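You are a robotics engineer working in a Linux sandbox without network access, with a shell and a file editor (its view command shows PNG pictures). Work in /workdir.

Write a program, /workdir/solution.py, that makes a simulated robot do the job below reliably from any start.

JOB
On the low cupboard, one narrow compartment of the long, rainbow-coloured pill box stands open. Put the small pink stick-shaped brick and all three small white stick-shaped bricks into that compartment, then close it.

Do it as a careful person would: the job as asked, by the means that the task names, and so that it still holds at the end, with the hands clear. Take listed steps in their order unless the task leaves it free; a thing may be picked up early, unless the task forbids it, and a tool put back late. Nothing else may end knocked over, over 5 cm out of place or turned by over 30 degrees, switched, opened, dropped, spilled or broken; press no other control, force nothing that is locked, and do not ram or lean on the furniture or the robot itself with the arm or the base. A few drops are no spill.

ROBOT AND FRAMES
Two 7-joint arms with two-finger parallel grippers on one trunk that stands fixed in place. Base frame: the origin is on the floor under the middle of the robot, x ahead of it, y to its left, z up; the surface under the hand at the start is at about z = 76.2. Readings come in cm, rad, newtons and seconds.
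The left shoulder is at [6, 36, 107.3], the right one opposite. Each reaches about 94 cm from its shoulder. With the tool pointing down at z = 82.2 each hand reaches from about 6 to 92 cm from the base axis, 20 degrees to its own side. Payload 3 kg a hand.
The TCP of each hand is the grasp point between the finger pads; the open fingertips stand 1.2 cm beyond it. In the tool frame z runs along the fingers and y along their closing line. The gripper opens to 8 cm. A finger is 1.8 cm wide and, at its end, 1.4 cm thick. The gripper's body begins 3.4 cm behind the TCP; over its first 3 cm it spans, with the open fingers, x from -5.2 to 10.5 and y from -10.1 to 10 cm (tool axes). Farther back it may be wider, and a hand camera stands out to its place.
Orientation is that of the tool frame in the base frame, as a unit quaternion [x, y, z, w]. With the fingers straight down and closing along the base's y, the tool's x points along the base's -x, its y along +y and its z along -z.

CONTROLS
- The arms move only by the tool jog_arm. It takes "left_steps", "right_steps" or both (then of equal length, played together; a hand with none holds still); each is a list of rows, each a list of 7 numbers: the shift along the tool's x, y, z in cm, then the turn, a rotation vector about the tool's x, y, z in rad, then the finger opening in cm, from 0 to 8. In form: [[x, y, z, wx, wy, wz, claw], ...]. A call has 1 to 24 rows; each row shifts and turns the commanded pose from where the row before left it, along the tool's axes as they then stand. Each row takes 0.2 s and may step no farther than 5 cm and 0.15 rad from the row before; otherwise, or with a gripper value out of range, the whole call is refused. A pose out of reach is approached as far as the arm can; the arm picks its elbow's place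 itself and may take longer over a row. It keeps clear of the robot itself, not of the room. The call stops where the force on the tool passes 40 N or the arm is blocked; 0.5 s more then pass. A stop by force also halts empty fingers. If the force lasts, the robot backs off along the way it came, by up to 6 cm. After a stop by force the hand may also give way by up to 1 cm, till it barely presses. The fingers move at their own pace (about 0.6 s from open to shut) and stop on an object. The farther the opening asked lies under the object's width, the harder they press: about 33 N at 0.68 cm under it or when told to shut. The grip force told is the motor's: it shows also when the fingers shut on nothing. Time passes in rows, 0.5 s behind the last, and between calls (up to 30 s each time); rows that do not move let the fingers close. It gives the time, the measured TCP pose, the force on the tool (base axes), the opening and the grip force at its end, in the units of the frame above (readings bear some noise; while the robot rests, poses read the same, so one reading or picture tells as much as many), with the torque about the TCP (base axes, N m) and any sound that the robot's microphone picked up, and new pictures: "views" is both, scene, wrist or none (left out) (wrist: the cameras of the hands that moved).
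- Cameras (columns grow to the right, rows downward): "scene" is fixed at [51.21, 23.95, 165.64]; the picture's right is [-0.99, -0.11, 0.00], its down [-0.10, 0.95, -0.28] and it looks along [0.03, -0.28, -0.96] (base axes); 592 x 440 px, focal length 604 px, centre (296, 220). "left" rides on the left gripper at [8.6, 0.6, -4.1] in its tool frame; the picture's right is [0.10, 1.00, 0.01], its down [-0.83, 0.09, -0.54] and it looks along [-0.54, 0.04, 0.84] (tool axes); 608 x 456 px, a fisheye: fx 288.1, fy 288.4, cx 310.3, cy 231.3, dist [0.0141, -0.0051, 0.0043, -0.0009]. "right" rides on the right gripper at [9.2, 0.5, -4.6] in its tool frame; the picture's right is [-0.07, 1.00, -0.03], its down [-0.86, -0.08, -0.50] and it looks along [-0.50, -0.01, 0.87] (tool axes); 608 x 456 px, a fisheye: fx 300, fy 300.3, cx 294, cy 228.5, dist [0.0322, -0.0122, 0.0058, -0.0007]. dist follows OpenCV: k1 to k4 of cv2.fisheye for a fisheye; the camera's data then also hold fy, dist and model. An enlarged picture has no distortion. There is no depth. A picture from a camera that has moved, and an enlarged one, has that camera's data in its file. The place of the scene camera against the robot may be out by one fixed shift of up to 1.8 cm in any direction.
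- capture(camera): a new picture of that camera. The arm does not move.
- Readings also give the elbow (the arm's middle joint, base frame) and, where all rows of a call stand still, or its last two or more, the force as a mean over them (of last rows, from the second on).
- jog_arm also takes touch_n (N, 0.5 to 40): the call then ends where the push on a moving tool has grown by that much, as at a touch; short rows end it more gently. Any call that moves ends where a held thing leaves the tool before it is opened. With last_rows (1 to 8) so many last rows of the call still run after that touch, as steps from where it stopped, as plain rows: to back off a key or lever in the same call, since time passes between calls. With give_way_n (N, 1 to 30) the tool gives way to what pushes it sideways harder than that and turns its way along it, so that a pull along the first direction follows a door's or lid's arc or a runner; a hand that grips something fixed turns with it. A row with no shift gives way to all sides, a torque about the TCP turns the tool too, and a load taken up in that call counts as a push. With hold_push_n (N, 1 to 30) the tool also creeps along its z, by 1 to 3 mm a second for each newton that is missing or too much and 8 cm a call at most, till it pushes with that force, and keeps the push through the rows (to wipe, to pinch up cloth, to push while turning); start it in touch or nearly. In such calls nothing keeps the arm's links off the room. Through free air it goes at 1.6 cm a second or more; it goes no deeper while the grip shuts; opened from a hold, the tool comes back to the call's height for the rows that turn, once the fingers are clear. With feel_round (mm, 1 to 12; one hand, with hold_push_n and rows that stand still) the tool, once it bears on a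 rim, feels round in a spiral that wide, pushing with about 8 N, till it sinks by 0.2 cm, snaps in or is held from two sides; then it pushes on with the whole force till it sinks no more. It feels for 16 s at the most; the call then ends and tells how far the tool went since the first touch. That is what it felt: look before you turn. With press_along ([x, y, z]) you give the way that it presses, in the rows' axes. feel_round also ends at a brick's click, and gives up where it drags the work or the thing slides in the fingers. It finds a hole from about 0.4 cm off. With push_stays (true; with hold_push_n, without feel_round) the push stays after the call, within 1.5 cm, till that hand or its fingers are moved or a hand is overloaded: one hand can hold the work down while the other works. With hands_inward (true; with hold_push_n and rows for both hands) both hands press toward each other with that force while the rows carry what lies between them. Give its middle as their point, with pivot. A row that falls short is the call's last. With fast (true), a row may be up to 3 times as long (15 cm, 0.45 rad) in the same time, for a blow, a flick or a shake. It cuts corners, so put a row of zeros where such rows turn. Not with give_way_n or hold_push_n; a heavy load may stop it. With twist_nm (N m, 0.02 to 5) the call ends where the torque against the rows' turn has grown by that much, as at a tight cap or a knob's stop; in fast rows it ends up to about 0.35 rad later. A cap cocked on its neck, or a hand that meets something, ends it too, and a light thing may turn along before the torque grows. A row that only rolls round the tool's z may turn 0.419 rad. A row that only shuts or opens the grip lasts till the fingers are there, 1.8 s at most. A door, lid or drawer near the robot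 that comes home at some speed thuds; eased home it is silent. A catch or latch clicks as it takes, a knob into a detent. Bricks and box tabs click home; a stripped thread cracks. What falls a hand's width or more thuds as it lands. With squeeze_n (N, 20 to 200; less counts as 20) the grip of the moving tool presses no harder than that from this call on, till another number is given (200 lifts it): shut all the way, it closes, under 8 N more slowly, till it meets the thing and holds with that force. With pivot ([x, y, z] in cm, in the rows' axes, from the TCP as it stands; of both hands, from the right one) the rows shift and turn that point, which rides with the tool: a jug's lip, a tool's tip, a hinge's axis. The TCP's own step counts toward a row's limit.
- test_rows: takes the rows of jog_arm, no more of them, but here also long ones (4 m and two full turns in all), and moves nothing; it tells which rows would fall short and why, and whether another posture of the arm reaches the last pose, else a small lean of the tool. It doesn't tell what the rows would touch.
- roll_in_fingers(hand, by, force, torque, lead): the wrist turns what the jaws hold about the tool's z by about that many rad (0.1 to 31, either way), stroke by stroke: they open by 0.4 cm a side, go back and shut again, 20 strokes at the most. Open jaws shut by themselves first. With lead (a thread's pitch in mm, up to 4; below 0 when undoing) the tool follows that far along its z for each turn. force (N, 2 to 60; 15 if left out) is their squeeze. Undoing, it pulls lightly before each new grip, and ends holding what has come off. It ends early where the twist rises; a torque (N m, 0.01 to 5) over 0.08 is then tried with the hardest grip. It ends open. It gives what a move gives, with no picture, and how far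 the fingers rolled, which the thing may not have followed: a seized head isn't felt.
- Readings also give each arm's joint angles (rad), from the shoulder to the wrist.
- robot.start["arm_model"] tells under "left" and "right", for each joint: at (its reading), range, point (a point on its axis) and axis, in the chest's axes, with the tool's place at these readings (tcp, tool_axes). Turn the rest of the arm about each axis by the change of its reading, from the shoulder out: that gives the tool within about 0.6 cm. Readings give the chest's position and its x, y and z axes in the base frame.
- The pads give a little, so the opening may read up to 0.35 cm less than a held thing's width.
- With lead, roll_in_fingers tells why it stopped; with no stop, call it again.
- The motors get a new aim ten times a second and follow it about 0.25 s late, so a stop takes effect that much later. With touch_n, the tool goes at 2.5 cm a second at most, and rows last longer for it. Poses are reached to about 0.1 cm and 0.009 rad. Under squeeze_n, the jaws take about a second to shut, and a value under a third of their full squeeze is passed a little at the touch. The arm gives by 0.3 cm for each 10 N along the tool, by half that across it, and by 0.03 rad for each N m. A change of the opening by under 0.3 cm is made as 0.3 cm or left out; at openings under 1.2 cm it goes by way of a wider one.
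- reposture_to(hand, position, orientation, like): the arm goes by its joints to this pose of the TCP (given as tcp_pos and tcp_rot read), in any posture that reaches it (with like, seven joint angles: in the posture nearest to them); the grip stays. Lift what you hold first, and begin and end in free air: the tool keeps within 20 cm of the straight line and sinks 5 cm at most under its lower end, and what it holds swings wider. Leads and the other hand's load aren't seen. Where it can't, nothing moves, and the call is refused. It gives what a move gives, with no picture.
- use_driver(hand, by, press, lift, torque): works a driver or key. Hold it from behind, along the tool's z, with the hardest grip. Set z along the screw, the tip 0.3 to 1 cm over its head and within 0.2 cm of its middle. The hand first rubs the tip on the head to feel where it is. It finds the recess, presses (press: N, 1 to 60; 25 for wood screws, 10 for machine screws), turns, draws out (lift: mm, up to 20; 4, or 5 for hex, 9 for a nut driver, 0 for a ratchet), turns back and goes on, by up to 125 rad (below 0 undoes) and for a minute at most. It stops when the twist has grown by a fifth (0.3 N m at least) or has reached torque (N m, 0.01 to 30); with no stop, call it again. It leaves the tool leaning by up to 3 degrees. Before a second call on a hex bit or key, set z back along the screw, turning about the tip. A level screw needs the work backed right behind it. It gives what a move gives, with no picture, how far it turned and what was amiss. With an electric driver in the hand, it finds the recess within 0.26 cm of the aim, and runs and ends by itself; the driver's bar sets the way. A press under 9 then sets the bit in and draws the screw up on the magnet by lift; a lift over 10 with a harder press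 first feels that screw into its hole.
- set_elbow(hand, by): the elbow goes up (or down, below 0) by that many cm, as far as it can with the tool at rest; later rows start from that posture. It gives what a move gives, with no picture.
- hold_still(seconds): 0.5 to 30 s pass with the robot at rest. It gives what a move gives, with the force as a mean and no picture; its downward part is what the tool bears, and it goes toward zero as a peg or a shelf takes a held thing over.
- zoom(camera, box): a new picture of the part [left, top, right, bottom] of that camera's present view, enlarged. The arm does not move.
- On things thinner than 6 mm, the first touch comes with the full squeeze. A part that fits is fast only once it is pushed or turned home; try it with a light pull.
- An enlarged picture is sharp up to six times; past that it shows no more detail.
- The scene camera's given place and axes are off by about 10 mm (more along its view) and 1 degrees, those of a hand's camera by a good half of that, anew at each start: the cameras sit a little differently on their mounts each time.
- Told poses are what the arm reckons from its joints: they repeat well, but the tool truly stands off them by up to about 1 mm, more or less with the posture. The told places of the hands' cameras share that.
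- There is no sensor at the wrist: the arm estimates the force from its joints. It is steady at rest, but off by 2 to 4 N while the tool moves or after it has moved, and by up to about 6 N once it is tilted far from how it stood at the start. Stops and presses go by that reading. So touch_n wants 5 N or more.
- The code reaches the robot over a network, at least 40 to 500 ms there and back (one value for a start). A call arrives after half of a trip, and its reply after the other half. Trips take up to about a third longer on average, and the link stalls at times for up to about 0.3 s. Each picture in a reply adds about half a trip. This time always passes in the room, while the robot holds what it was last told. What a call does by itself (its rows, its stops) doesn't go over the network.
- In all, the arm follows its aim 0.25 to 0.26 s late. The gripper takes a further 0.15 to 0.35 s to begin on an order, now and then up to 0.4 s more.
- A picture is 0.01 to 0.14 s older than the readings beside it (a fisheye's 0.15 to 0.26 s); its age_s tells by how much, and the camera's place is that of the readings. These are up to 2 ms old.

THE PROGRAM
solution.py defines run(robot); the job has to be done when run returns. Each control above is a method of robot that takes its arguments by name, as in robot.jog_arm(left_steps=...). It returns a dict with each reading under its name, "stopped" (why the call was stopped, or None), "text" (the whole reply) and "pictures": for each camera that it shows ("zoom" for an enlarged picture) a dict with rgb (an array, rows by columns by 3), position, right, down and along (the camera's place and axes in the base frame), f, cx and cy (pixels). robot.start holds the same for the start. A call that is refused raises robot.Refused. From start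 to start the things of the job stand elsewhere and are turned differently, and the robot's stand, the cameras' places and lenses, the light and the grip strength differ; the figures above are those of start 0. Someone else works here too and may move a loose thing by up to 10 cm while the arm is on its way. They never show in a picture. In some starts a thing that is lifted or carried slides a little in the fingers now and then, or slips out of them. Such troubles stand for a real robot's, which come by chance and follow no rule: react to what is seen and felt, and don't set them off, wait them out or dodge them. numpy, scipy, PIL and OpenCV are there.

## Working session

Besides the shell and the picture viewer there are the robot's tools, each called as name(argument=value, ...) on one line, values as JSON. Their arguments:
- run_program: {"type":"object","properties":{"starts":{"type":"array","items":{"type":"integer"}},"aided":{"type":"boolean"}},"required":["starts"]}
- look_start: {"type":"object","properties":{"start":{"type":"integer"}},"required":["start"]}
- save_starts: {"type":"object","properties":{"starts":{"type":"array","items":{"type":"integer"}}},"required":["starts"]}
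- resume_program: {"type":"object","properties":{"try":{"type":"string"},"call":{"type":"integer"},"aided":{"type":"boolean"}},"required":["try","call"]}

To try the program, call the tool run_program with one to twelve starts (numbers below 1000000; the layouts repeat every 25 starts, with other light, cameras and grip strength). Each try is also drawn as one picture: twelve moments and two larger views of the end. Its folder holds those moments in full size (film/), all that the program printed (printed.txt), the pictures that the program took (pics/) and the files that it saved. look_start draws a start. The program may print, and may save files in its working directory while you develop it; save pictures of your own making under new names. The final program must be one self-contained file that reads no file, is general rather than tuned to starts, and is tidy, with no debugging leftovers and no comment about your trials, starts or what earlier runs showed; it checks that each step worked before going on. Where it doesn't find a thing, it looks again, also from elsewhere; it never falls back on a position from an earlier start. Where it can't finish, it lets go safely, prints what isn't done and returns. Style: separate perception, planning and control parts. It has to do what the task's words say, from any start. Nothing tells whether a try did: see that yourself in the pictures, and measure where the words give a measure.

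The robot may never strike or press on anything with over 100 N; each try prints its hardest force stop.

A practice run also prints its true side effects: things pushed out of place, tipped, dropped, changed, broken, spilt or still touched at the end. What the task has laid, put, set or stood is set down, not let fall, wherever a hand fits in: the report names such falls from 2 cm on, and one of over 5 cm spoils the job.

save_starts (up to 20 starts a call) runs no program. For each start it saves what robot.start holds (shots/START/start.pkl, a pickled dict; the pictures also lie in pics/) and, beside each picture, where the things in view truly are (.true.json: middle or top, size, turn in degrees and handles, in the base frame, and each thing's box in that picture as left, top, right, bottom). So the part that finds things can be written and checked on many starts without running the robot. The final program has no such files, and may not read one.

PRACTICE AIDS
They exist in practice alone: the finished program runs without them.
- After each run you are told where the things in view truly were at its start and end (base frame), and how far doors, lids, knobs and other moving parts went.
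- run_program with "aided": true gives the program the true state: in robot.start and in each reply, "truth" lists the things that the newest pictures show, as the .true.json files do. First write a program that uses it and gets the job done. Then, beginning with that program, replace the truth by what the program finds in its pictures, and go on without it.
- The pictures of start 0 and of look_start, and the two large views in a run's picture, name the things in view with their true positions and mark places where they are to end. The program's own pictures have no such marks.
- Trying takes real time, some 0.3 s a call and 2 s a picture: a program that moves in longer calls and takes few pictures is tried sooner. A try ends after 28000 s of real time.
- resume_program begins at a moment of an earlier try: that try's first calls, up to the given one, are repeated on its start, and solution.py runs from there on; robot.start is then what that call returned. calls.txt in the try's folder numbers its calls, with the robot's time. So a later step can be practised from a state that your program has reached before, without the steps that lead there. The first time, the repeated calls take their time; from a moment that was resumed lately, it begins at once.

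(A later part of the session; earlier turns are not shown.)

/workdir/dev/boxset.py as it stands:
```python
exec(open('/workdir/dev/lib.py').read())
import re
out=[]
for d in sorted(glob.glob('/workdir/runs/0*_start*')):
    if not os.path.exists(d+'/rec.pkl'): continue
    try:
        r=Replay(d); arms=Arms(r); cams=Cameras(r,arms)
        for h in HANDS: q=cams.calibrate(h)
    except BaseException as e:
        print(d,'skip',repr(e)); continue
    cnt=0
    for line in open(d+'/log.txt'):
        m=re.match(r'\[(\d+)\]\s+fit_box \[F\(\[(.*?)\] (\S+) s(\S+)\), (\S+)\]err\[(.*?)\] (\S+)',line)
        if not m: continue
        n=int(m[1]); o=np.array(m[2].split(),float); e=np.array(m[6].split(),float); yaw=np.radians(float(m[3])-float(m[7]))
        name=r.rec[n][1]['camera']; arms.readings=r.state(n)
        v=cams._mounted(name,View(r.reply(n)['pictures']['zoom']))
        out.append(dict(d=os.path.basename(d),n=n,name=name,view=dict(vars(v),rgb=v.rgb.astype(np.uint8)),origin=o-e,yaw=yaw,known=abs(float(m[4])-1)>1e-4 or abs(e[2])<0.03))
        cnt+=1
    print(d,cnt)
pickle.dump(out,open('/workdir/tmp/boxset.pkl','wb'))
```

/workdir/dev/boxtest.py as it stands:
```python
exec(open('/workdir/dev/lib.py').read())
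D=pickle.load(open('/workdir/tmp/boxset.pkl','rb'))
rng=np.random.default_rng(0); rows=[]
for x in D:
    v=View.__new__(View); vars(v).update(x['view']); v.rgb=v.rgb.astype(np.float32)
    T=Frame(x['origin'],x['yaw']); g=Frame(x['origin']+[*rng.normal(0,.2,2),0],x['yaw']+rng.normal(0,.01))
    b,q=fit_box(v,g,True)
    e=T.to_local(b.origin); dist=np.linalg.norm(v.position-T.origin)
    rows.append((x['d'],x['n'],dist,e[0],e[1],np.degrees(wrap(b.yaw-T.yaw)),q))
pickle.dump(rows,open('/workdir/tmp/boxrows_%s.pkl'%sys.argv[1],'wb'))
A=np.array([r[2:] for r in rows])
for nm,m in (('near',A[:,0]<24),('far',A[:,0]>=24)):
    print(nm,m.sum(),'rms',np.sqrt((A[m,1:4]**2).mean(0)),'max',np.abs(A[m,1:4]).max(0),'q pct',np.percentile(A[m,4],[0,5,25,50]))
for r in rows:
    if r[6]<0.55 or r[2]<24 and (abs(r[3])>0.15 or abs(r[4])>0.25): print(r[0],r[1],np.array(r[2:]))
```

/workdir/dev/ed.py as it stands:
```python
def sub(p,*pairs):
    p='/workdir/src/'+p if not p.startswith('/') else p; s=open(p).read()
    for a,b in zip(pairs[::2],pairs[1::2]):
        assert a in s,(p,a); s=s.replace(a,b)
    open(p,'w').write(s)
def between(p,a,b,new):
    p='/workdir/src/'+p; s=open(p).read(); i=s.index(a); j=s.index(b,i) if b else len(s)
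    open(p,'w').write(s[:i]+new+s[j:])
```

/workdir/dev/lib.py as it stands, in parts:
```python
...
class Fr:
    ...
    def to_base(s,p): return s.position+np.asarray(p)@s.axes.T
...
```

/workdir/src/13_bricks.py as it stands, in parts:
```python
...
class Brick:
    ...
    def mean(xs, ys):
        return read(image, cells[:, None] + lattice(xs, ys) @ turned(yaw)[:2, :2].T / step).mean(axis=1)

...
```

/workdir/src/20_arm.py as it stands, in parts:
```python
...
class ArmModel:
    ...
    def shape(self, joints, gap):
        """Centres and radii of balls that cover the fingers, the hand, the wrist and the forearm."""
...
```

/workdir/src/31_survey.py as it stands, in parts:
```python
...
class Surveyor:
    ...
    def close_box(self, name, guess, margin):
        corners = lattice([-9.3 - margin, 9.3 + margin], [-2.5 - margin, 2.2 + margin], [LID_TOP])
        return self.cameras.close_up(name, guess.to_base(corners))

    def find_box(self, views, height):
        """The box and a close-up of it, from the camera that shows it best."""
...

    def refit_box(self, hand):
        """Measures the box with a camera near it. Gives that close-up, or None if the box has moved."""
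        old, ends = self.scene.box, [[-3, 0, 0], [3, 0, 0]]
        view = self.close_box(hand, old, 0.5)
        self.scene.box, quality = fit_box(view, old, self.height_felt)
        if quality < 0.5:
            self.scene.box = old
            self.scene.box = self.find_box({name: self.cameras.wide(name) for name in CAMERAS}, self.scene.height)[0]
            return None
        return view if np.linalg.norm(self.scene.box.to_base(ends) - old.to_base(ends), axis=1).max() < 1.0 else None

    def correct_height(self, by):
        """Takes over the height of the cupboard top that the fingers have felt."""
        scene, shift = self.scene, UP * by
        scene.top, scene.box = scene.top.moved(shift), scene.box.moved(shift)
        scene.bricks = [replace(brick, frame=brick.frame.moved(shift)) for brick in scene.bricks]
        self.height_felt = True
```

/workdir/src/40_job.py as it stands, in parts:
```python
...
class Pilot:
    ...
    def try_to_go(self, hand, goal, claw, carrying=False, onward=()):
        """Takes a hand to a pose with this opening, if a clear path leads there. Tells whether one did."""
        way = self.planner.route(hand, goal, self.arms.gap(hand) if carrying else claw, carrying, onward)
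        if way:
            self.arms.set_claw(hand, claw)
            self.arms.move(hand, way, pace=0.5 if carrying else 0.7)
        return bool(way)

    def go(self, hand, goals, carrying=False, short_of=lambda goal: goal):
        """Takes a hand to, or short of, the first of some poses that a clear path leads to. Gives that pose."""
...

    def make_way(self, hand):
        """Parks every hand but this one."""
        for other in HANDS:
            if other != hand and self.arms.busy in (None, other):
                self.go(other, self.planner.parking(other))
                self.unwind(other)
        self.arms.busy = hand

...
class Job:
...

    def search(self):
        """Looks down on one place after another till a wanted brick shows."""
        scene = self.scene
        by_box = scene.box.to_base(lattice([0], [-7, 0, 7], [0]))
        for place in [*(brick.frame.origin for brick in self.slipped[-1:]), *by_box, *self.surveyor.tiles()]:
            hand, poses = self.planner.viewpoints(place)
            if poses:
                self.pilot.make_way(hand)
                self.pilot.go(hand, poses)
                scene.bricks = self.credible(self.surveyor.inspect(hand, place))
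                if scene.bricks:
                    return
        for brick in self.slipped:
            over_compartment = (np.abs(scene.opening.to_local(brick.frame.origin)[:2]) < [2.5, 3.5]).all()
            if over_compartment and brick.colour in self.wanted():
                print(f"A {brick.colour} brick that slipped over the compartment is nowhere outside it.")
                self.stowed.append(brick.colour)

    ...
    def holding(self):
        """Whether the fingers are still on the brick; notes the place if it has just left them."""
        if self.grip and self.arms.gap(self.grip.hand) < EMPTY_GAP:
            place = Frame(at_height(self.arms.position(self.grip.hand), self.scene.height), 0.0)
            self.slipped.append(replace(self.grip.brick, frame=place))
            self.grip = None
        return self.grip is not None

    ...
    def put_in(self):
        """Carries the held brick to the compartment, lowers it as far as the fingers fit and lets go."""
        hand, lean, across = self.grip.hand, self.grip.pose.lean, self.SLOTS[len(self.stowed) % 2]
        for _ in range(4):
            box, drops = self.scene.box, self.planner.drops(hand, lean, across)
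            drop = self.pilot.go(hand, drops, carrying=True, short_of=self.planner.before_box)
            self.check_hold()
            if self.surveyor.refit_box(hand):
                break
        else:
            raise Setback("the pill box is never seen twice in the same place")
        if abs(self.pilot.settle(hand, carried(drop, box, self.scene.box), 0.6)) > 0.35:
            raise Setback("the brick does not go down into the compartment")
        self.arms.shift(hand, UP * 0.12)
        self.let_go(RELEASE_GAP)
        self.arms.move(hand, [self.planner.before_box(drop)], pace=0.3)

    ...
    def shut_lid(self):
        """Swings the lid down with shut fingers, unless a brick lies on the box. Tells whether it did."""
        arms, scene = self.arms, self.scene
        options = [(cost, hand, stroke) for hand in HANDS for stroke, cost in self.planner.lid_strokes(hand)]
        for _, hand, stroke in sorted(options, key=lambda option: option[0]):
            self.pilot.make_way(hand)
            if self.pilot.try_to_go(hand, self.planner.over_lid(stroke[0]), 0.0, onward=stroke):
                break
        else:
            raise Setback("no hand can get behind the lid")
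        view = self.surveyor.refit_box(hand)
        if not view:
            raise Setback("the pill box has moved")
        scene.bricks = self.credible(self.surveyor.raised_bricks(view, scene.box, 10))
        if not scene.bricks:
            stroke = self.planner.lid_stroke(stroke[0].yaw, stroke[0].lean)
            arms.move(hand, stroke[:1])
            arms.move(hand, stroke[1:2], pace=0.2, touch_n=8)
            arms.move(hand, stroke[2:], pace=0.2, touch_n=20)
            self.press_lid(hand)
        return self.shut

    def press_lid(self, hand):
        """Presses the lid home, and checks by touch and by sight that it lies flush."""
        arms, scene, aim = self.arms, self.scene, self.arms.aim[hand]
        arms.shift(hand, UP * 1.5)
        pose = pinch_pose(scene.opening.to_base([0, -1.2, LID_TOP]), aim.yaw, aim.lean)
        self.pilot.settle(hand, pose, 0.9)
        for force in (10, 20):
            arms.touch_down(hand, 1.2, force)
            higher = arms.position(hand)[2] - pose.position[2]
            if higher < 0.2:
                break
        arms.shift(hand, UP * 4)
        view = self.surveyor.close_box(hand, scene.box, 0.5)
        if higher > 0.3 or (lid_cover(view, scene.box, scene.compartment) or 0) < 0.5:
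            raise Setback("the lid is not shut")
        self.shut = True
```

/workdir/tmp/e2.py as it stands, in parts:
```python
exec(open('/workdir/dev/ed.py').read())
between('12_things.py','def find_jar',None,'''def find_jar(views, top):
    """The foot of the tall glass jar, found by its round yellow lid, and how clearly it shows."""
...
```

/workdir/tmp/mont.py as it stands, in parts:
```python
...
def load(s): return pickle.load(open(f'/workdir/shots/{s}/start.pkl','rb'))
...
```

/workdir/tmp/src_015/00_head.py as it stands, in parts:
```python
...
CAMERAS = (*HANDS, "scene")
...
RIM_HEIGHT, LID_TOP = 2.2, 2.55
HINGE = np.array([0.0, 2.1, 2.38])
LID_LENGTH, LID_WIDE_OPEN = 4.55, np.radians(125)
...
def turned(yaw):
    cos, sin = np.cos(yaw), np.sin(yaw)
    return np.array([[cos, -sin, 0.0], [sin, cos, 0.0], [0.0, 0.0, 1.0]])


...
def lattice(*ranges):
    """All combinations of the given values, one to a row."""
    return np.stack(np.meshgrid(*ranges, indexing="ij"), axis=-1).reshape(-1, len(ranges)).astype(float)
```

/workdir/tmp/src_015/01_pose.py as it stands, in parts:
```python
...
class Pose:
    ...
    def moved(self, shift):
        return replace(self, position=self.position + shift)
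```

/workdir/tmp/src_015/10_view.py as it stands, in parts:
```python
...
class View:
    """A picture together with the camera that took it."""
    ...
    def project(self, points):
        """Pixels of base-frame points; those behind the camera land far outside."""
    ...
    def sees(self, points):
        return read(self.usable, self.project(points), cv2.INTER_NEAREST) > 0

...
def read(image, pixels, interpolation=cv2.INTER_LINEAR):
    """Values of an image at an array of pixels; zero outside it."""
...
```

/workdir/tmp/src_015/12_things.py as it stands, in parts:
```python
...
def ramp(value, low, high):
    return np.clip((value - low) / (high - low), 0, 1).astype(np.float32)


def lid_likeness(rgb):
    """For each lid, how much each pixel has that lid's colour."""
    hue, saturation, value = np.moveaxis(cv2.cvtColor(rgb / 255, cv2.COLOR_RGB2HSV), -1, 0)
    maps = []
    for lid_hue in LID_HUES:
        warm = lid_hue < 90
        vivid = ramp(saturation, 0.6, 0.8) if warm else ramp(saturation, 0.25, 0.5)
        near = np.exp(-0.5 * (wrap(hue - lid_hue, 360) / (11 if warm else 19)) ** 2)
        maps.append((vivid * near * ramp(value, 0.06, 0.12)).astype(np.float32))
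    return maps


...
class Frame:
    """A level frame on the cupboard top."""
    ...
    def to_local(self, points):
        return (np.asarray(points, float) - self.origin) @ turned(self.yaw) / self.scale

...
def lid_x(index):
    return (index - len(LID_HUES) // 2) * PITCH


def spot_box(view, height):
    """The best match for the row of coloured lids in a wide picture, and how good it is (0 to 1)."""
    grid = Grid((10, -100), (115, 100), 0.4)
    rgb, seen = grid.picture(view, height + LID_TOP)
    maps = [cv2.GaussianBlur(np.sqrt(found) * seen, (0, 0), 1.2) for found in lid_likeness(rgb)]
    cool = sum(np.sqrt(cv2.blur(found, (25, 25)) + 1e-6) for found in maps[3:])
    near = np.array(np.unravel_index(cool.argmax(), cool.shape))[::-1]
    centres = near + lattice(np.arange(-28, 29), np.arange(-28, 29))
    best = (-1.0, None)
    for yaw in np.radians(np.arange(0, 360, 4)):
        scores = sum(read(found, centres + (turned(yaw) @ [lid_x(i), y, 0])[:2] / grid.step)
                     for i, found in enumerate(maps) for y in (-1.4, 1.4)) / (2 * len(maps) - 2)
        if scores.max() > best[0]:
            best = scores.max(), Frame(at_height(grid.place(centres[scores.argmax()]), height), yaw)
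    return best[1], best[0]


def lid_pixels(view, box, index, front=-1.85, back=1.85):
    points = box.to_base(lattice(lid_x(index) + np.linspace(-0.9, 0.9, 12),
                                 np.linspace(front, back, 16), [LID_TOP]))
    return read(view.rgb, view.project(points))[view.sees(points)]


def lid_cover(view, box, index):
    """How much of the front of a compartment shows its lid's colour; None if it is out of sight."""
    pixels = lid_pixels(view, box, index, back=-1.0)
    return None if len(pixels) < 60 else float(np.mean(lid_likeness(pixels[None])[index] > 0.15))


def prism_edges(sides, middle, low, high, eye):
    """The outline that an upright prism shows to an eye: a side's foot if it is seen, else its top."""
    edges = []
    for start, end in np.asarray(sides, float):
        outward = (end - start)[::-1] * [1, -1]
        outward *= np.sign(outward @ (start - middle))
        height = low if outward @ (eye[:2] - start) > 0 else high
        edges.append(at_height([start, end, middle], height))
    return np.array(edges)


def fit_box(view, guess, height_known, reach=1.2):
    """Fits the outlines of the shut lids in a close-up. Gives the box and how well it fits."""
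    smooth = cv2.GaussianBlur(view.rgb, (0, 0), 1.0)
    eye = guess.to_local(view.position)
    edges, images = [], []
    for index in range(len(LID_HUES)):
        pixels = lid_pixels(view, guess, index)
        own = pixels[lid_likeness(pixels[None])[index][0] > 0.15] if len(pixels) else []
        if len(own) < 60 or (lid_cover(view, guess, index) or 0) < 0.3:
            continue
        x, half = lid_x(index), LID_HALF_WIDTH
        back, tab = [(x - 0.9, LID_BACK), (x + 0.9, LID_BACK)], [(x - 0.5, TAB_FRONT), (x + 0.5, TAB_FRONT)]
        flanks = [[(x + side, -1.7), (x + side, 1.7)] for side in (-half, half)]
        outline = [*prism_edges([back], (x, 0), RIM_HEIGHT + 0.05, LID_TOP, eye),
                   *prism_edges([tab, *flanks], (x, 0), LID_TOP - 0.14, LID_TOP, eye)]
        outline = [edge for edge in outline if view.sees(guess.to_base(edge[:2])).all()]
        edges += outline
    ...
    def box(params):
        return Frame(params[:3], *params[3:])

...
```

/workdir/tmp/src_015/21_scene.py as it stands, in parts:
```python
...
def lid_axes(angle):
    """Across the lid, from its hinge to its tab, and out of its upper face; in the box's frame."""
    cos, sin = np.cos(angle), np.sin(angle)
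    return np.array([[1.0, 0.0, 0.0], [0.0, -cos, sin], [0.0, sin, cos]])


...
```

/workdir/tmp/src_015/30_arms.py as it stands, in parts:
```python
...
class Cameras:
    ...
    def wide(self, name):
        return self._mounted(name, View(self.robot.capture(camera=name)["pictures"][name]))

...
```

```bash
cd /workdir && python dev/boxset.py | tail -5 && time python dev/boxtest.py d
```

```text
/workdir/runs/020_start567 9
/workdir/runs/020_start619 9
/workdir/runs/020_start642 8
/workdir/runs/020_start667 3
/workdir/runs/022_start710 14
near 233 rms [0.06 0.1  0.37] max [0.22 0.42 0.89] q pct [0.   0.71 0.85 0.91]
far 324 rms [0.14 0.16 0.35] max [0.36 0.46 0.95] q pct [0.68 0.81 0.89 0.92]
008_start14 127 [13.66  0.06 -0.27 -0.37  0.94]
012_start0 131 [ 8.45 -0.   -0.33  0.6   0.75]
012_start18 84 [13.89 -0.2  -0.04 -0.3   0.9 ]
012_start3 109 [15.51  0.05 -0.42  0.75  0.94]
012_start6 83 [13.97 -0.03 -0.25  0.25  0.87]
013_start11 85 [15.03  0.17 -0.15 -0.45  0.91]
013_start11 180 [13.82  0.04 -0.15 -0.31  0.48]
013_start11 186 [13.82  0.05 -0.13 -0.1   0.51]
013_start11 192 [13.81  0.05 -0.15 -0.3   0.48]
015_start177 119 [16.    0.06 -0.27 -0.35  0.95]
015_start333 48 [14.31 -0.2  -0.27 -0.    0.82]
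015_start359 89 [12.85 -0.22 -0.13  0.51  0.98]
015_start385 36 [13.31 -0.15 -0.01  0.26  0.84]
015_start411 88 [14.73  0.02 -0.26  0.13  0.96]
022_start710 118 [12.84  0.06  0.    0.41  0.  ]
022_start710 124 [12.85  0.18 -0.02 -0.5   0.  ]
022_start710 130 [12.85  0.16  0.06 -0.13  0.  ]
real	1m18.582s
user	1m11.669s
sys	0m6.176s
```

```bash
cd /workdir && cat > tmp/g.py <<'E'
exec(open('/workdir/dev/lib.py').read())
D=pickle.load(open('/workdir/tmp/boxset.pkl','rb')); ims=[]
for x in D:
    if (x['d'],x['n']) in [('022_start710',112),('022_start710',118),('013_start11',180),('012_start3',109)]:
        v=View.__new__(View); vars(v).update(x['view']); v.rgb=v.rgb.astype(np.float32)
        T=Frame(x['origin'],x['yaw'])
        print(x['d'],x['n'],[None if (c:=lid_cover(v,T,i)) is None else round(c,2) for i in range(7)],[int((lid_likeness(p[None])[i][0]>0.15).sum()) if len(p:=lid_pixels(v,T,i)) else 0 for i in range(7)])
        im=np.zeros((608,608,3)); a=v.rgb[...,::-1]*(0.5+0.5*v.usable[...,None]); im[:a.shape[0],:a.shape[1]]=a[:608,:608]; ims.append(im[120:480])
cv2.imwrite('tmp/a.png',np.vstack([np.hstack(ims[:2]),np.hstack(ims[2:])]).astype(np.uint8))
E
python tmp/g.py
```

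```text
012_start3 109 [0.9, 0.93, 0.91, 0.0, 1.0, 1.0, 1.0] [121, 142, 128, 24, 160, 163, 149]
013_start11 180 [0.18, 0.23, 0.18, 0.0, 0.82, 0.91, 1.0] [11, 8, 11, 0, 139, 111, 129]
022_start710 112 [0.0, 0.21, 0.66, 0.0, 1.0, 1.0, 1.0] [0, 86, 39, 0, 60, 163, 144]
022_start710 118 [0.0, 0.12, 0.7, 0.0, 1.0, 1.0, 1.0] [0, 65, 43, 0, 30, 161, 149]
```

View /workdir/tmp/a.png

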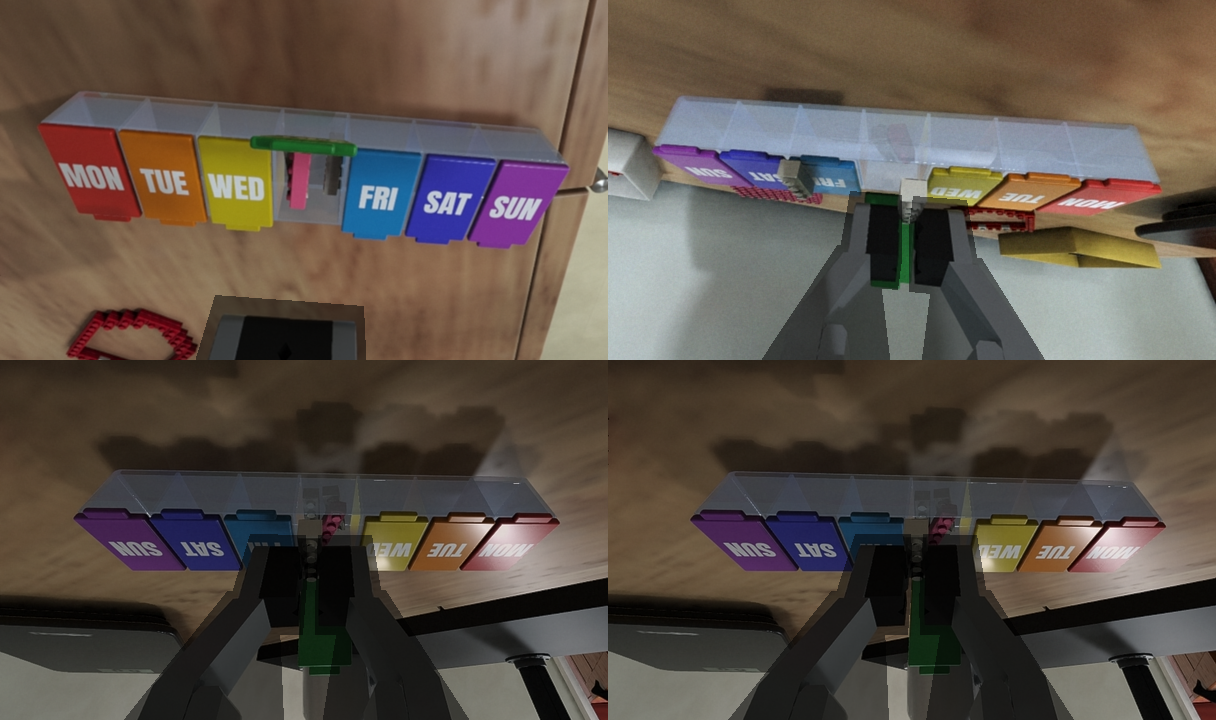

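```bash
cd /workdir && cp -r src tmp/src_022 && cat > tmp/e1.py <<'E'
exec(open('/workdir/dev/ed.py').read())
sub('12_things.py',
'''def lid_likeness(rgb):
    """For each lid, how much each pixel has that lid's colour."""
''','''def lid_likeness(rgb, beside_wood=False):
    """For each lid, how much each pixel has that lid's colour; beside wood, a warm one must be vivid."""
''',
'ramp(saturation, 0.6, 0.8) if warm else','ramp(saturation, 0.6, 0.8) if warm and beside_wood else',
'for found in lid_likeness(rgb)]','for found in lid_likeness(rgb, True)]',
'if len(own) < 60 or','if len(own) < 30 or')
E
python tmp/e1.py && grep -n "lid_cover\|lid_likeness" src/*.py && time python dev/boxtest.py e && cat dev/boxmove.py dev/boxfalse.py
```

```text
src/12_things.py:15:def lid_likeness(rgb, beside_wood=False):
src/12_things.py:91:    maps = [cv2.GaussianBlur(np.sqrt(found) * seen, (0, 0), 1.2) for found in lid_likeness(rgb, True)]
src/12_things.py:110:def lid_cover(view, box, index):
src/12_things.py:113:    return None if len(pixels) < 60 else float(np.mean(lid_likeness(pixels[None])[index] > 0.15))
src/12_things.py:134:        own = pixels[lid_likeness(pixels[None])[index][0] > 0.15] if len(pixels) else []
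src/12_things.py:135:        if len(own) < 30 or (lid_cover(view, guess, index) or 0) < 0.3:
src/31_survey.py:38:        covers = [lid_cover(view, box, index) for index in range(len(LID_HUES))]
src/40_job.py:358:        if higher > 0.3 or (lid_cover(view, scene.box, scene.compartment) or 0) < 0.5:
near 233 rms [0.06 0.11 0.37] max [0.22 0.42 1.74] q pct [0.5  0.66 0.83 0.89]
far 324 rms [0.14 0.16 0.35] max [0.36 0.47 0.95] q pct [0.68 0.81 0.89 0.92]
008_start14 127 [13.66  0.06 -0.27 -0.37  0.95]
012_start0 131 [ 8.45 -0.01 -0.32  0.49  0.74]
012_start18 84 [13.89 -0.2  -0.04 -0.28  0.89]
012_start3 109 [15.51  0.05 -0.42  0.75  0.87]
013_start11 85 [15.03  0.18 -0.15 -0.45  0.85]
013_start11 174 [13.87  0.04 -0.03 -0.27  0.55]
013_start11 180 [13.82  0.04 -0.15 -0.21  0.5 ]
013_start11 186 [13.82  0.05 -0.11 -0.29  0.53]
013_start11 192 [13.81  0.05 -0.13 -0.28  0.51]
015_start177 119 [16.    0.06 -0.27 -0.35  0.95]
015_start333 48 [14.31 -0.22 -0.27  0.03  0.84]
015_start359 89 [12.85 -0.22 -0.13  0.51  0.97]
015_start411 88 [14.73  0.03 -0.26  0.12  0.97]
import pickle,sys,glob,numpy as np
for d in sorted(sum([glob.glob('/workdir/runs/%s*'%k) for k in sys.argv[1:]],[])):
    rec=pickle.load(open(d+'/rec.pkl','rb')); last=None; out=[]
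    for n,(name,k,r) in enumerate(rec):
        for t in (r.get('truth') or []) if isinstance(r,dict) else []:
            if t['name']=='parts box':
                p=np.array(t['top'])
                if last is not None and np.linalg.norm(p-last)>0.15: out.append((n,name,k.get('touch_n'),(p-last).round(1).tolist()))
                last=p
    print(d[-12:],len(rec),out)
exec(open('/workdir/dev/lib.py').read())
D=pickle.load(open('/workdir/tmp/boxset.pkl','rb')); rng=np.random.default_rng(1); A=[]
for x in D:
    v=View.__new__(View); vars(v).update(x['view']); v.rgb=v.rgb.astype(np.float32)
    if np.linalg.norm(v.position-x['origin'])>24: continue
    for k in range(8):
        g=Frame(x['origin']+rng.uniform(0.7,4)*heading(rng.uniform(0,7)),x['yaw']+rng.normal(0,.1)*rng.integers(2)); b,q=fit_box(v,g,True)
        if np.linalg.norm(b.origin-x['origin'])>0.6 and np.linalg.norm(b.origin-g.origin)<1: A.append((q,*Frame(x['origin'],x['yaw']).to_local(b.origin)[:2]))
A=np.array(sorted(A)); m=(abs(abs(A[:,1])-2.6)<.5); print(len(A),m.sum(),A[m][-25:,0],A[~m][-10:])
real	1m26.389s
user	1m17.346s
sys	0m6.724s
```

```bash
cd /workdir && sed -n 1,60p src/21_scene.py && cat > tmp/g.py <<'E'
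exec(open('/workdir/dev/lib.py').read())
D=pickle.load(open('/workdir/tmp/boxset.pkl','rb')); R=[]
def share(v,pts,i,strict):
    px=read(v.rgb,v.project(pts))[v.sees(pts)]
    return np.nan if len(px)<60 else float(np.mean(lid_likeness(px[None],strict)[i]>0.15))
for x in D:
    v=View.__new__(View); vars(v).update(x['view']); v.rgb=v.rgb.astype(np.float32)
    T=Frame(x['origin'],x['yaw']); T,q=fit_box(v,T,True)
    row=[]
    for i in range(7):
        shut=T.to_base(lattice(lid_x(i)+np.linspace(-.9,.9,12),np.linspace(-1.85,-1,16),[LID_TOP]))
        op=T.to_base(HINGE+lattice(lid_x(i)+np.linspace(-.9,.9,12),[0],[0])[:,None]+np.linspace(2.5,4,16)[:,None]*lid_axes(LID_WIDE_OPEN)[1]).reshape(-1,3)
        row.append([share(v,shut,i,True),share(v,shut,i,False),share(v,op,i,True),share(v,op,i,False)])
    R.append((x['d'],x['n'],np.linalg.norm(v.position-T.origin),np.array(row)))
pickle.dump(R,open('tmp/covers.pkl','wb'))
E
python tmp/g.py; cat > tmp/g2.py <<'E'
import pickle,numpy as np
np.set_printoptions(precision=2,suppress=True,linewidth=160)
R=pickle.load(open('/workdir/tmp/covers.pkl','rb'))
for far in (True,False):
  S=[r for r in R if (r[2]>24)==far]; A=np.array([r[3] for r in S]); print('far',far,len(S))
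  sh_s,sh_l=np.nan_to_num(A[...,0],nan=1),np.nan_to_num(A[...,1],nan=1); op_s,op_l=np.nan_to_num(A[...,2]),np.nan_to_num(A[...,3])
  for nm,s in (('strict',-sh_s),('lenient',-sh_l),('op_s-sh_l',op_s-sh_l),('op_s-sh_s',op_s-sh_s)):
    m=s[:,3]-np.delete(s,3,1).max(1); o=np.argsort(m)[:8]; print(nm,(m<=0).sum(),[(S[i][0],S[i][1],round(float(m[i]),2)) for i in o])
E
python tmp/g2.py
```

```text
# ======================================================================================
# Planning: the room for the arm
# ======================================================================================

def block_distance(local, low, high):
    """Signed distance of points from an axis-parallel block."""
    beyond = np.maximum(low - local, local - high)
    return np.linalg.norm(np.maximum(beyond, 0), axis=-1) + np.minimum(beyond.max(axis=-1), 0)


def lid_axes(angle):
    """Across the lid, from its hinge to its tab, and out of its upper face; in the box's frame."""
    cos, sin = np.cos(angle), np.sin(angle)
    return np.array([[1.0, 0.0, 0.0], [0.0, -cos, sin], [0.0, sin, cos]])


@dataclass
class Scene:
    """What is known of the things on the cupboard."""
    top: Frame
    box: Frame
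    compartment: int
    jar: np.ndarray = None
    lid_angle: float = LID_WIDE_OPEN
    bricks: list = field(default_factory=list)
    grid: Grid = None
    room: np.ndarray = None     # on the grid: distance to the nearest thing that is not bare wood

    @property
    def height(self):
        return self.top.origin[2]

    @property
    def opening(self):
        """The box's frame, moved to the middle of the open compartment."""
        return replace(self.box, origin=self.box.to_base([lid_x(self.compartment), 0, 0]))

    def lies_on_top(self, frame):
        """Whether something lies on the cupboard top itself, not on another thing."""
        return frame.origin[2] < self.height + 1.0

    def box_corners(self):
        return self.box.to_base(lattice([-9.3, 9.3], [-2.2, 2.2], [0, RIM_HEIGHT]))

    def edge_distance(self, points):
        return (np.array(TOP_SIZE) / 2 - np.abs(self.top.to_local(points)[..., :2])).min(axis=-1)

    def box_distance(self, points):
        return block_distance(self.box.to_local(points), [-9.25, -2.4, -9], [9.25, 2.15, LID_TOP])

    def lid_distance(self, points):
        local = (self.opening.to_local(points) - HINGE) @ lid_axes(self.lid_angle).T
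        return block_distance(local, [-1.25, 0, -0.15], [1.25, LID_LENGTH, 0.15])

    def tall_distance(self, points):
        """Distance from the jar and the wall, with room for switches and door handles on the wall."""
        x, y, z = np.moveaxis(self.top.to_local(points), -1, 0)
        fittings = np.maximum(2 * ramp(z, 32, 42), 9 * ramp(np.abs(y) - TOP_SIZE[1] / 2, -5, 20))
        distance = TOP_SIZE[0] / 2 + WALL_GAP - fittings - x
        if self.jar is not None:
far True 324
strict 1 [('014_start7', 327, 0.0), ('013_start2', 177, 0.67), ('013_start11', 184, 0.67), ('013_start11', 178, 0.67), ('013_start11', 196, 0.67), ('013_start11', 190, 0.67), ('013_start13', 190, 0.75), ('013_start13', 142, 0.77)]
lenient 1 [('014_start7', 327, 0.0), ('013_start2', 177, 0.67), ('013_start11', 184, 0.67), ('013_start11', 178, 0.67), ('013_start11', 196, 0.67), ('013_start11', 190, 0.67), ('013_start13', 190, 0.75), ('013_start13', 142, 0.77)]
op_s-sh_l 1 [('014_start7', 327, 0.0), ('015_start281', 12, 0.4), ('015_start281', 95, 0.48), ('015_start307', 5, 0.68), ('012_start6', 12, 0.84), ('022_start710', 128, 0.85), ('022_start710', 122, 0.86), ('022_start710', 134, 0.87)]
op_s-sh_s 1 [('014_start7', 327, 0.0), ('015_start281', 12, 0.4), ('015_start281', 95, 0.48), ('015_start307', 5, 0.68), ('012_start6', 12, 0.84), ('022_start710', 128, 0.85), ('022_start710', 122, 0.86), ('022_start710', 134, 0.87)]
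far False 233
strict 56 [('012_start10', 33, -1.0), ('015_start281', 50, -1.0), ('015_start307', 36, -1.0), ('015_start281', 33, -1.0), ('012_start0', 131, -0.52), ('015_start151', 155, -0.22), ('015_start151', 96, -0.2), ('017_start567', 64, -0.01)]
lenient 30 [('012_start10', 33, -1.0), ('015_start281', 33, -0.79), ('015_start307', 36, -0.78), ('015_start281', 50, -0.66), ('012_start0', 131, -0.52), ('011_start17', 91, 0.0), ('007_start7', 32, 0.0), ('008_start13', 32, 0.0)]
op_s-sh_l 3 [('015_start281', 50, -0.66), ('012_start0', 131, -0.11), ('012_start10', 33, 0.0), ('015_start151', 181, 0.12), ('015_start255', 105, 0.18), ('015_start385', 120, 0.19), ('015_start281', 33, 0.21), ('015_start307', 36, 0.22)]
op_s-sh_s 6 [('015_start281', 50, -1.0), ('012_start0', 131, -0.11), ('012_start10', 33, 0.0), ('011_start17', 57, 0.0), ('015_start281', 33, 0.0), ('015_start307', 36, 0.0), ('011_start17', 75, 0.09), ('015_start151', 181, 0.12)]
```

```bash
cd /workdir && python - <<'E'
import pickle,numpy as np
np.set_printoptions(precision=2,suppress=True,linewidth=160)
a=pickle.load(open('tmp/boxrows_d.pkl','rb')); b=pickle.load(open('tmp/boxrows_e.pkl','rb'))
for x,y in zip(a,b):
    if abs(x[3]-y[3])>0.06 or abs(x[4]-y[4])>0.08 or abs(x[5]-y[5])>0.4: print(x[:2],np.array(x[2:]),np.array(y[3:]))
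E
time python dev/boxfalse.py
```

```text
('011_start17', 57) [12.93  0.02 -0.05 -0.21  0.8 ] [ 0.06  0.1  -1.74  0.6 ]
('012_start15', 113) [14.03 -0.01 -0.02 -0.85  0.74] [-0.09 -0.03 -0.79  0.65]
('013_start11', 174) [13.87  0.02 -0.01 -0.84  0.56] [ 0.04 -0.03 -0.27  0.55]
('013_start11', 284) [17.04  0.14 -0.11  0.2   0.82] [-0.03 -0.12  0.25  0.69]
('022_start710', 71) [14.69  0.1   0.04  0.55  0.85] [0.02 0.03 0.57 0.78]
('022_start710', 118) [12.84  0.06  0.    0.41  0.  ] [-0.08 -0.18  0.34  0.85]
('022_start710', 124) [12.85  0.18 -0.02 -0.5   0.  ] [-0.08 -0.07  0.28  0.93]
('022_start710', 130) [12.85  0.16  0.06 -0.13  0.  ] [-0.08 -0.07  0.3   0.91]
1264 350 [0.   0.   0.   0.   0.   0.   0.   0.   0.22 0.24 0.26 0.31 0.33 0.4  0.42 0.54 0.68 0.78 0.8  0.83 0.84 0.88 0.9  0.92 0.94] [[ 0.4  -0.08  2.85]
 [ 0.4   0.03  2.98]
 [ 0.4   0.11  2.91]
 [ 0.4   0.04  3.22]
 [ 0.42  0.08  2.79]
 [ 0.42  0.11  2.92]
 [ 0.42 -0.06  3.02]
 [ 0.44 -0.23  2.85]
 [ 0.44 -0.12  3.36]
 [ 0.48  0.03  3.11]]
real	2m13.742s
user	1m59.408s
sys	0m10.088s
```

```bash
cd /workdir && cat > tmp/e1.py <<'E'
exec(open('/workdir/dev/ed.py').read())
between('12_things.py','def lid_pixels(','def prism_edges(','''def lid_pixels(view, box, index, back=1.85):
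    """The pixels that have a lid's colour where it would lie if shut, and how many are in sight there."""
    points = box.to_base(lattice(lid_x(index) + np.linspace(-0.9, 0.9, 12), np.linspace(-1.85, back, 16), [LID_TOP]))
    pixels, seen = read(view.rgb, view.project(points)), view.sees(points)
    alike = np.concatenate(lid_likeness(pixels[None]))
    return pixels[seen & (alike[index] > 0.15) & (alike.argmax(axis=0) == index)], seen.sum()


def lid_cover(view, box, index):
    """How much of the front of a compartment shows its lid's colour; None if it is out of sight."""
    own, in_sight = lid_pixels(view, box, index, back=-1.0)
    return None if in_sight < 60 else len(own) / in_sight


''')
sub('12_things.py','''        pixels = lid_pixels(view, guess, index)
        own = pixels[lid_likeness(pixels[None])[index][0] > 0.15] if len(pixels) else []
''','''        own = lid_pixels(view, guess, index)[0]
''')
E
python tmp/e1.py; (python dev/boxfalse.py > tmp/s1.txt &) ; python dev/boxtest.py f; cat > tmp/g.py <<'E'
exec(open('/workdir/dev/lib.py').read())
D=pickle.load(open('/workdir/tmp/boxset.pkl','rb')); ims=[]
for x in D:
    if (x['d'],x['n']) in [('011_start17',57),('012_start15',113),('013_start11',284),('015_start359',89)]:
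        v=View.__new__(View); vars(v).update(x['view']); v.rgb=v.rgb.astype(np.float32)
        T=Frame(x['origin'],x['yaw']); b,q=fit_box(v,T,True); print(x['d'],T.to_local(b.origin),np.degrees(b.yaw-T.yaw),q)
        im=np.zeros((608,608,3),np.uint8); a=v.rgb[...,::-1]*(0.5+0.5*v.usable[...,None]); im[:a.shape[0],:a.shape[1]]=a[:608,:608]
        for i in range(7):
            p=v.project(b.to_base([[lid_x(i)+s*1.22,y,LID_TOP] for s,y in ((-1,-2.1),(1,-2.1),(1,2.1),(-1,2.1))])); cv2.polylines(im,[(p*16).astype(np.int32)],True,(0,255,0),1,cv2.LINE_AA,4)
        ims.append(im[120:480])
cv2.imwrite('tmp/a.png',np.vstack([np.hstack(ims[:2]),np.hstack(ims[2:])]).astype(np.uint8))
E
python tmp/g.py; sleep 45; cat tmp/s1.txt
```

```text
near 233 rms [0.06 0.1  0.37] max [0.22 0.42 1.73] q pct [0.5  0.66 0.83 0.89]
far 324 rms [0.14 0.16 0.35] max [0.36 0.47 0.95] q pct [0.68 0.8  0.89 0.92]
008_start14 127 [13.66  0.06 -0.27 -0.36  0.95]
012_start0 131 [ 8.45 -0.01 -0.32  0.49  0.74]
012_start18 84 [13.89 -0.2  -0.04 -0.28  0.89]
012_start3 109 [15.51  0.05 -0.42  0.75  0.87]
013_start11 85 [15.03  0.18 -0.15 -0.45  0.85]
013_start11 174 [13.87  0.04 -0.03 -0.27  0.55]
013_start11 180 [13.82  0.04 -0.15 -0.21  0.5 ]
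013_start11 186 [13.82  0.05 -0.11 -0.29  0.53]
013_start11 192 [13.81  0.05 -0.13 -0.28  0.51]
015_start177 119 [16.    0.06 -0.27 -0.35  0.95]
015_start333 48 [14.31 -0.22 -0.27  0.03  0.84]
015_start359 89 [12.85 -0.22 -0.13  0.51  0.97]
015_start411 88 [14.73  0.03 -0.26  0.12  0.97]
011_start17 [0.06 0.1  0.  ] -1.7464853546531312 0.6040285444969687
012_start15 [-0.01 -0.03 -0.  ] -0.8368331763431267 0.7419290000885661
013_start11 [-0.03 -0.13 -0.  ] 0.27540803011811577 0.7001208921400313
015_start359 [-0.22 -0.13 -0.  ] 0.5077858577573685 0.9828724340602933
1283 344 [0.   0.   0.   0.   0.   0.   0.   0.   0.   0.   0.   0.   0.   0.   0.   0.   0.   0.   0.   0.   0.   0.   0.   0.24 0.3 ] [[ 0.39  0.    2.95]
 [ 0.4  -0.08  2.86]
 [ 0.4   0.11  2.91]
 [ 0.4   0.03  2.98]
 [ 0.41  0.11  2.92]
 [ 0.42  0.08  2.79]
 [ 0.42 -0.06  3.02]
 [ 0.43 -0.22  2.85]
 [ 0.43 -0.11  3.36]
 [ 0.48  0.04  3.11]]
```

View /workdir/tmp/a.png

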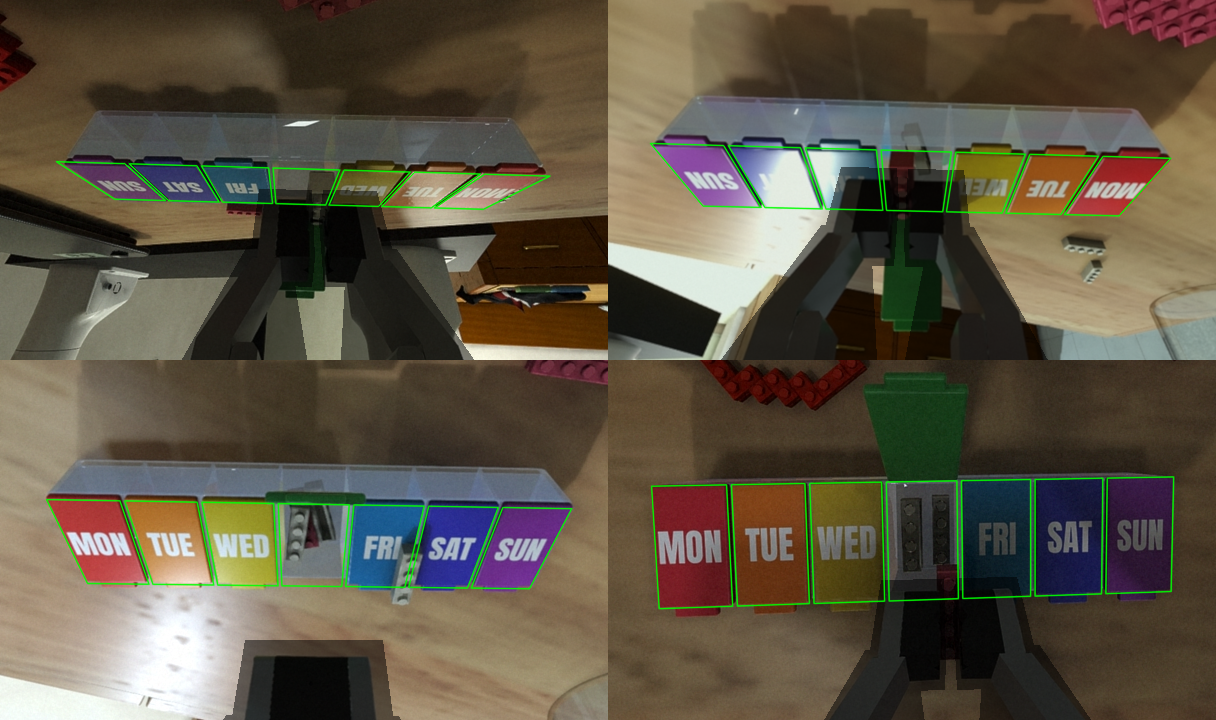

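```bash
cd /workdir && cat > tmp/e1.py <<'E'
exec(open('/workdir/dev/ed.py').read())
between('31_survey.py','    def refit_box(','    def correct_height(','''    def refit_box(self, hand):
        """Measures the box with a camera near it. Gives that close-up, or None if the box does not fit it."""
        view = self.close_box(hand, self.scene.box, 0.5)
        box, quality = fit_box(view, self.scene.box, self.height_felt)
        if quality < 0.5:
            return None
        self.scene.box = box
        return view

    def lid_looks_shut(self, hand):
        view = self.close_box(hand, self.scene.box, 0.5)
        return (lid_cover(view, self.scene.box, self.scene.compartment) or 0) > 0.5

''')
sub('40_job.py','''    def make_way(self, hand):''','''    def look_around(self, hand, look, carrying=False):
        """What a look finds from a hand's place or, as glare may spoil it there, from places nearby."""
        aim, found = self.arms.aim[hand], look(hand)
        for sideways in (0, 7, -7):
            nearby = aim.moved(turned(aim.yaw) @ [0, sideways, 6])
            if not found and self.try_to_go(hand, nearby, self.arms.claw[hand], carrying):
                found = look(hand)
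                if found:
                    self.go(hand, [aim], carrying)
        return found

    def make_way(self, hand):''',
'''    def search(self):''','''    def confirm_box(self, hand):
        """Measures the box afresh. Gives a close-up of it, or None if it is not where it was."""
        scene, old, ends = self.scene, self.scene.box, [[-3, 0, 0], [3, 0, 0]]
        view = self.pilot.look_around(hand, self.surveyor.refit_box, self.holding())
        if not view:
            scene.box = self.surveyor.find_box({name: self.cameras.wide(name) for name in CAMERAS}, scene.height)[0]
        return view if np.linalg.norm(scene.box.to_base(ends) - old.to_base(ends), axis=1).max() < 1.0 else None

    def search(self):''',
'if self.surveyor.refit_box(hand):','if self.confirm_box(hand):',
'view = self.surveyor.refit_box(hand)\n','view = self.confirm_box(hand)\n',
'''        view = self.surveyor.close_box(hand, scene.box, 0.5)
        if higher > 0.3 or (lid_cover(view, scene.box, scene.compartment) or 0) < 0.5:''',
'''        if higher > 0.3 or not self.pilot.look_around(hand, self.surveyor.lid_looks_shut):''')
E
python tmp/e1.py; grep -n "refit_box\|lid_cover\|close_box\|find_box" dev/kin.py; cat src/30_arms.py | sed -n 1,110p
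```

```text
48:        S.overview=lambda *a:None; S.refit_box=lambda *a:1; rng=np.random.default_rng(seed); S.refit_brick=lambda v,b:None if seed>=200 and rng.random()<0.3 else b; S.scan=lambda *a,**k:None; S.raised_bricks=S.inspect=lambda *a:[]
54:  lid_cover=lambda *a:1
# ======================================================================================
# Control: arms and cameras
# ======================================================================================

class Setback(Exception):
    """A step did not work; the job looks again and goes on from what it then sees."""


class Arms:
    """Moves the hands through poses and keeps their latest readings."""

    ROW_SHIFT, ROW_TURN, MOST_ROWS = 4.0, 0.14, 24

    def __init__(self, robot):
        self.robot = robot
        self.readings = start = robot.start
        self.models = {hand: ArmModel(start["arm_model"][hand], np.array(start["chest position"]),
                                      start["chest axes"]) for hand in HANDS}
        self.aim = {hand: Pose(np.zeros(3), np.pi) for hand in HANDS}
        self.aim_axes, self.claw, self.busy = {}, {}, None
        for hand in HANDS:
            self._aim_at_reading(hand)
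            self.claw[hand] = float(np.clip(self.gap(hand), 0, FULL_GAP))
        self.first_aim = dict(self.aim)

    def joints(self, hand):
        return np.array(self.readings[f"{hand}_joint angles"])

    def gap(self, hand):
        return self.readings[f"{hand}_finger_gap"]

    def position(self, hand):
        return np.array(self.readings[f"{hand}_tcp_pos"], float)

    def axes(self, hand):
        return Rotation.from_quat(self.readings[f"{hand}_tcp_rot"]).as_matrix()

    def to_base(self, hand, points):
        return self.position(hand) + np.asarray(points, float) @ self.axes(hand).T

    def _aim_at_reading(self, hand):
        axes, yaw = self.axes(hand), self.aim[hand].yaw
        yaw += wrap(np.arctan2(axes[0, 1], -axes[1, 1]) - yaw)
        self.aim[hand], self.aim_axes[hand] = Pose(self.position(hand), yaw, np.arcsin(axes[2, 0])), axes

    def _play(self, hand, poses, **options):
        """Runs a row for each pose, in as many calls as that takes. Tells whether none was stopped."""
        for first in range(0, len(poses), self.MOST_ROWS):
            rows, position, axes = [], self.aim[hand].position, self.aim_axes[hand]
            for pose in poses[first:first + self.MOST_ROWS]:
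                rows.append([*((pose.position - position) @ axes).tolist(),
                             *rotation_vector(axes.T @ pose.axes).tolist(), self.claw[hand]])
                position, axes = pose.position, pose.axes
            self.readings = self.robot.jog_arm(**{f"{hand}_steps": rows}, **options)
            self.aim[hand], self.aim_axes[hand] = pose, axes
            stopped, (shift, turn) = self.readings["stopped"] or "", self._off(hand, pose)
            if turn > 0.02 or "measured" in stopped:
                self._aim_at_reading(hand)
            elif stopped or shift > 0.2:
                self.aim[hand] = replace(pose, position=self.position(hand))
            if stopped or shift > 1.5 or turn > 0.04:
                return False
        return True

    def _off(self, hand, pose):
        """How far a hand is shifted and turned from a pose."""
        return (np.linalg.norm(self.position(hand) - pose.position),
                np.linalg.norm(rotation_vector(pose.axes.T @ self.axes(hand))))

    def move(self, hand, waypoints, pace=0.5, **options):
        """Goes through the waypoints in straight lines; pace is the share of full speed."""
        poses, last = [], self.aim[hand].values
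        for waypoint in waypoints:
            step = waypoint.values - last
            rows = max(np.linalg.norm(step[:3]) / self.ROW_SHIFT, np.linalg.norm(step[3:]) / self.ROW_TURN)
            rows = int(np.ceil(rows / pace - 1e-6))
            poses += [Pose.of(last + step * (row + 1) / rows) for row in range(rows)]
            last = waypoint.values
        if not self._play(hand, poses or waypoints[-1:], **options):
            raise Setback(f"the {hand} hand stopped short: {self.readings['stopped'] or 'out of reach'}")
        if self._off(hand, waypoints[-1])[0] > 0.3:
            self._play(hand, waypoints[-1:], **options)

    def touch_down(self, hand, depth, force=6.0):
        """Sinks slowly till the fingers touch. Gives the height of their tips there, or None."""
        poses = [self.aim[hand].moved(-UP * sunk) for sunk in np.arange(0.06, depth, 0.06)]
        if self._play(hand, poses, touch_n=force):
            self.aim[hand], self.aim_axes[hand] = poses[-1], poses[-1].axes
            return None
        return self.position(hand)[2] - tip_depth(poses[0].lean)

    def shift(self, hand, by, pace=0.3):
        self.move(hand, [self.aim[hand].moved(by)], pace)

    def set_claw(self, hand, opening):
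        if opening != self.claw[hand]:
            self.claw[hand] = float(opening)
            self._play(hand, [self.aim[hand]], squeeze_n=SQUEEZE)
        return self.gap(hand)

    def reposture(self, hand, joints):
        """Takes up another posture with the tool where it is."""
        aim = self.aim[hand]
        with contextlib.suppress(self.robot.Refused):
            self.readings = self.robot.reposture_to(hand=hand, position=aim.position.tolist(), like=joints.tolist(),
                                                    orientation=Rotation.from_matrix(aim.axes).as_quat().tolist())
            self._aim_at_reading(hand)


class Cameras:
```

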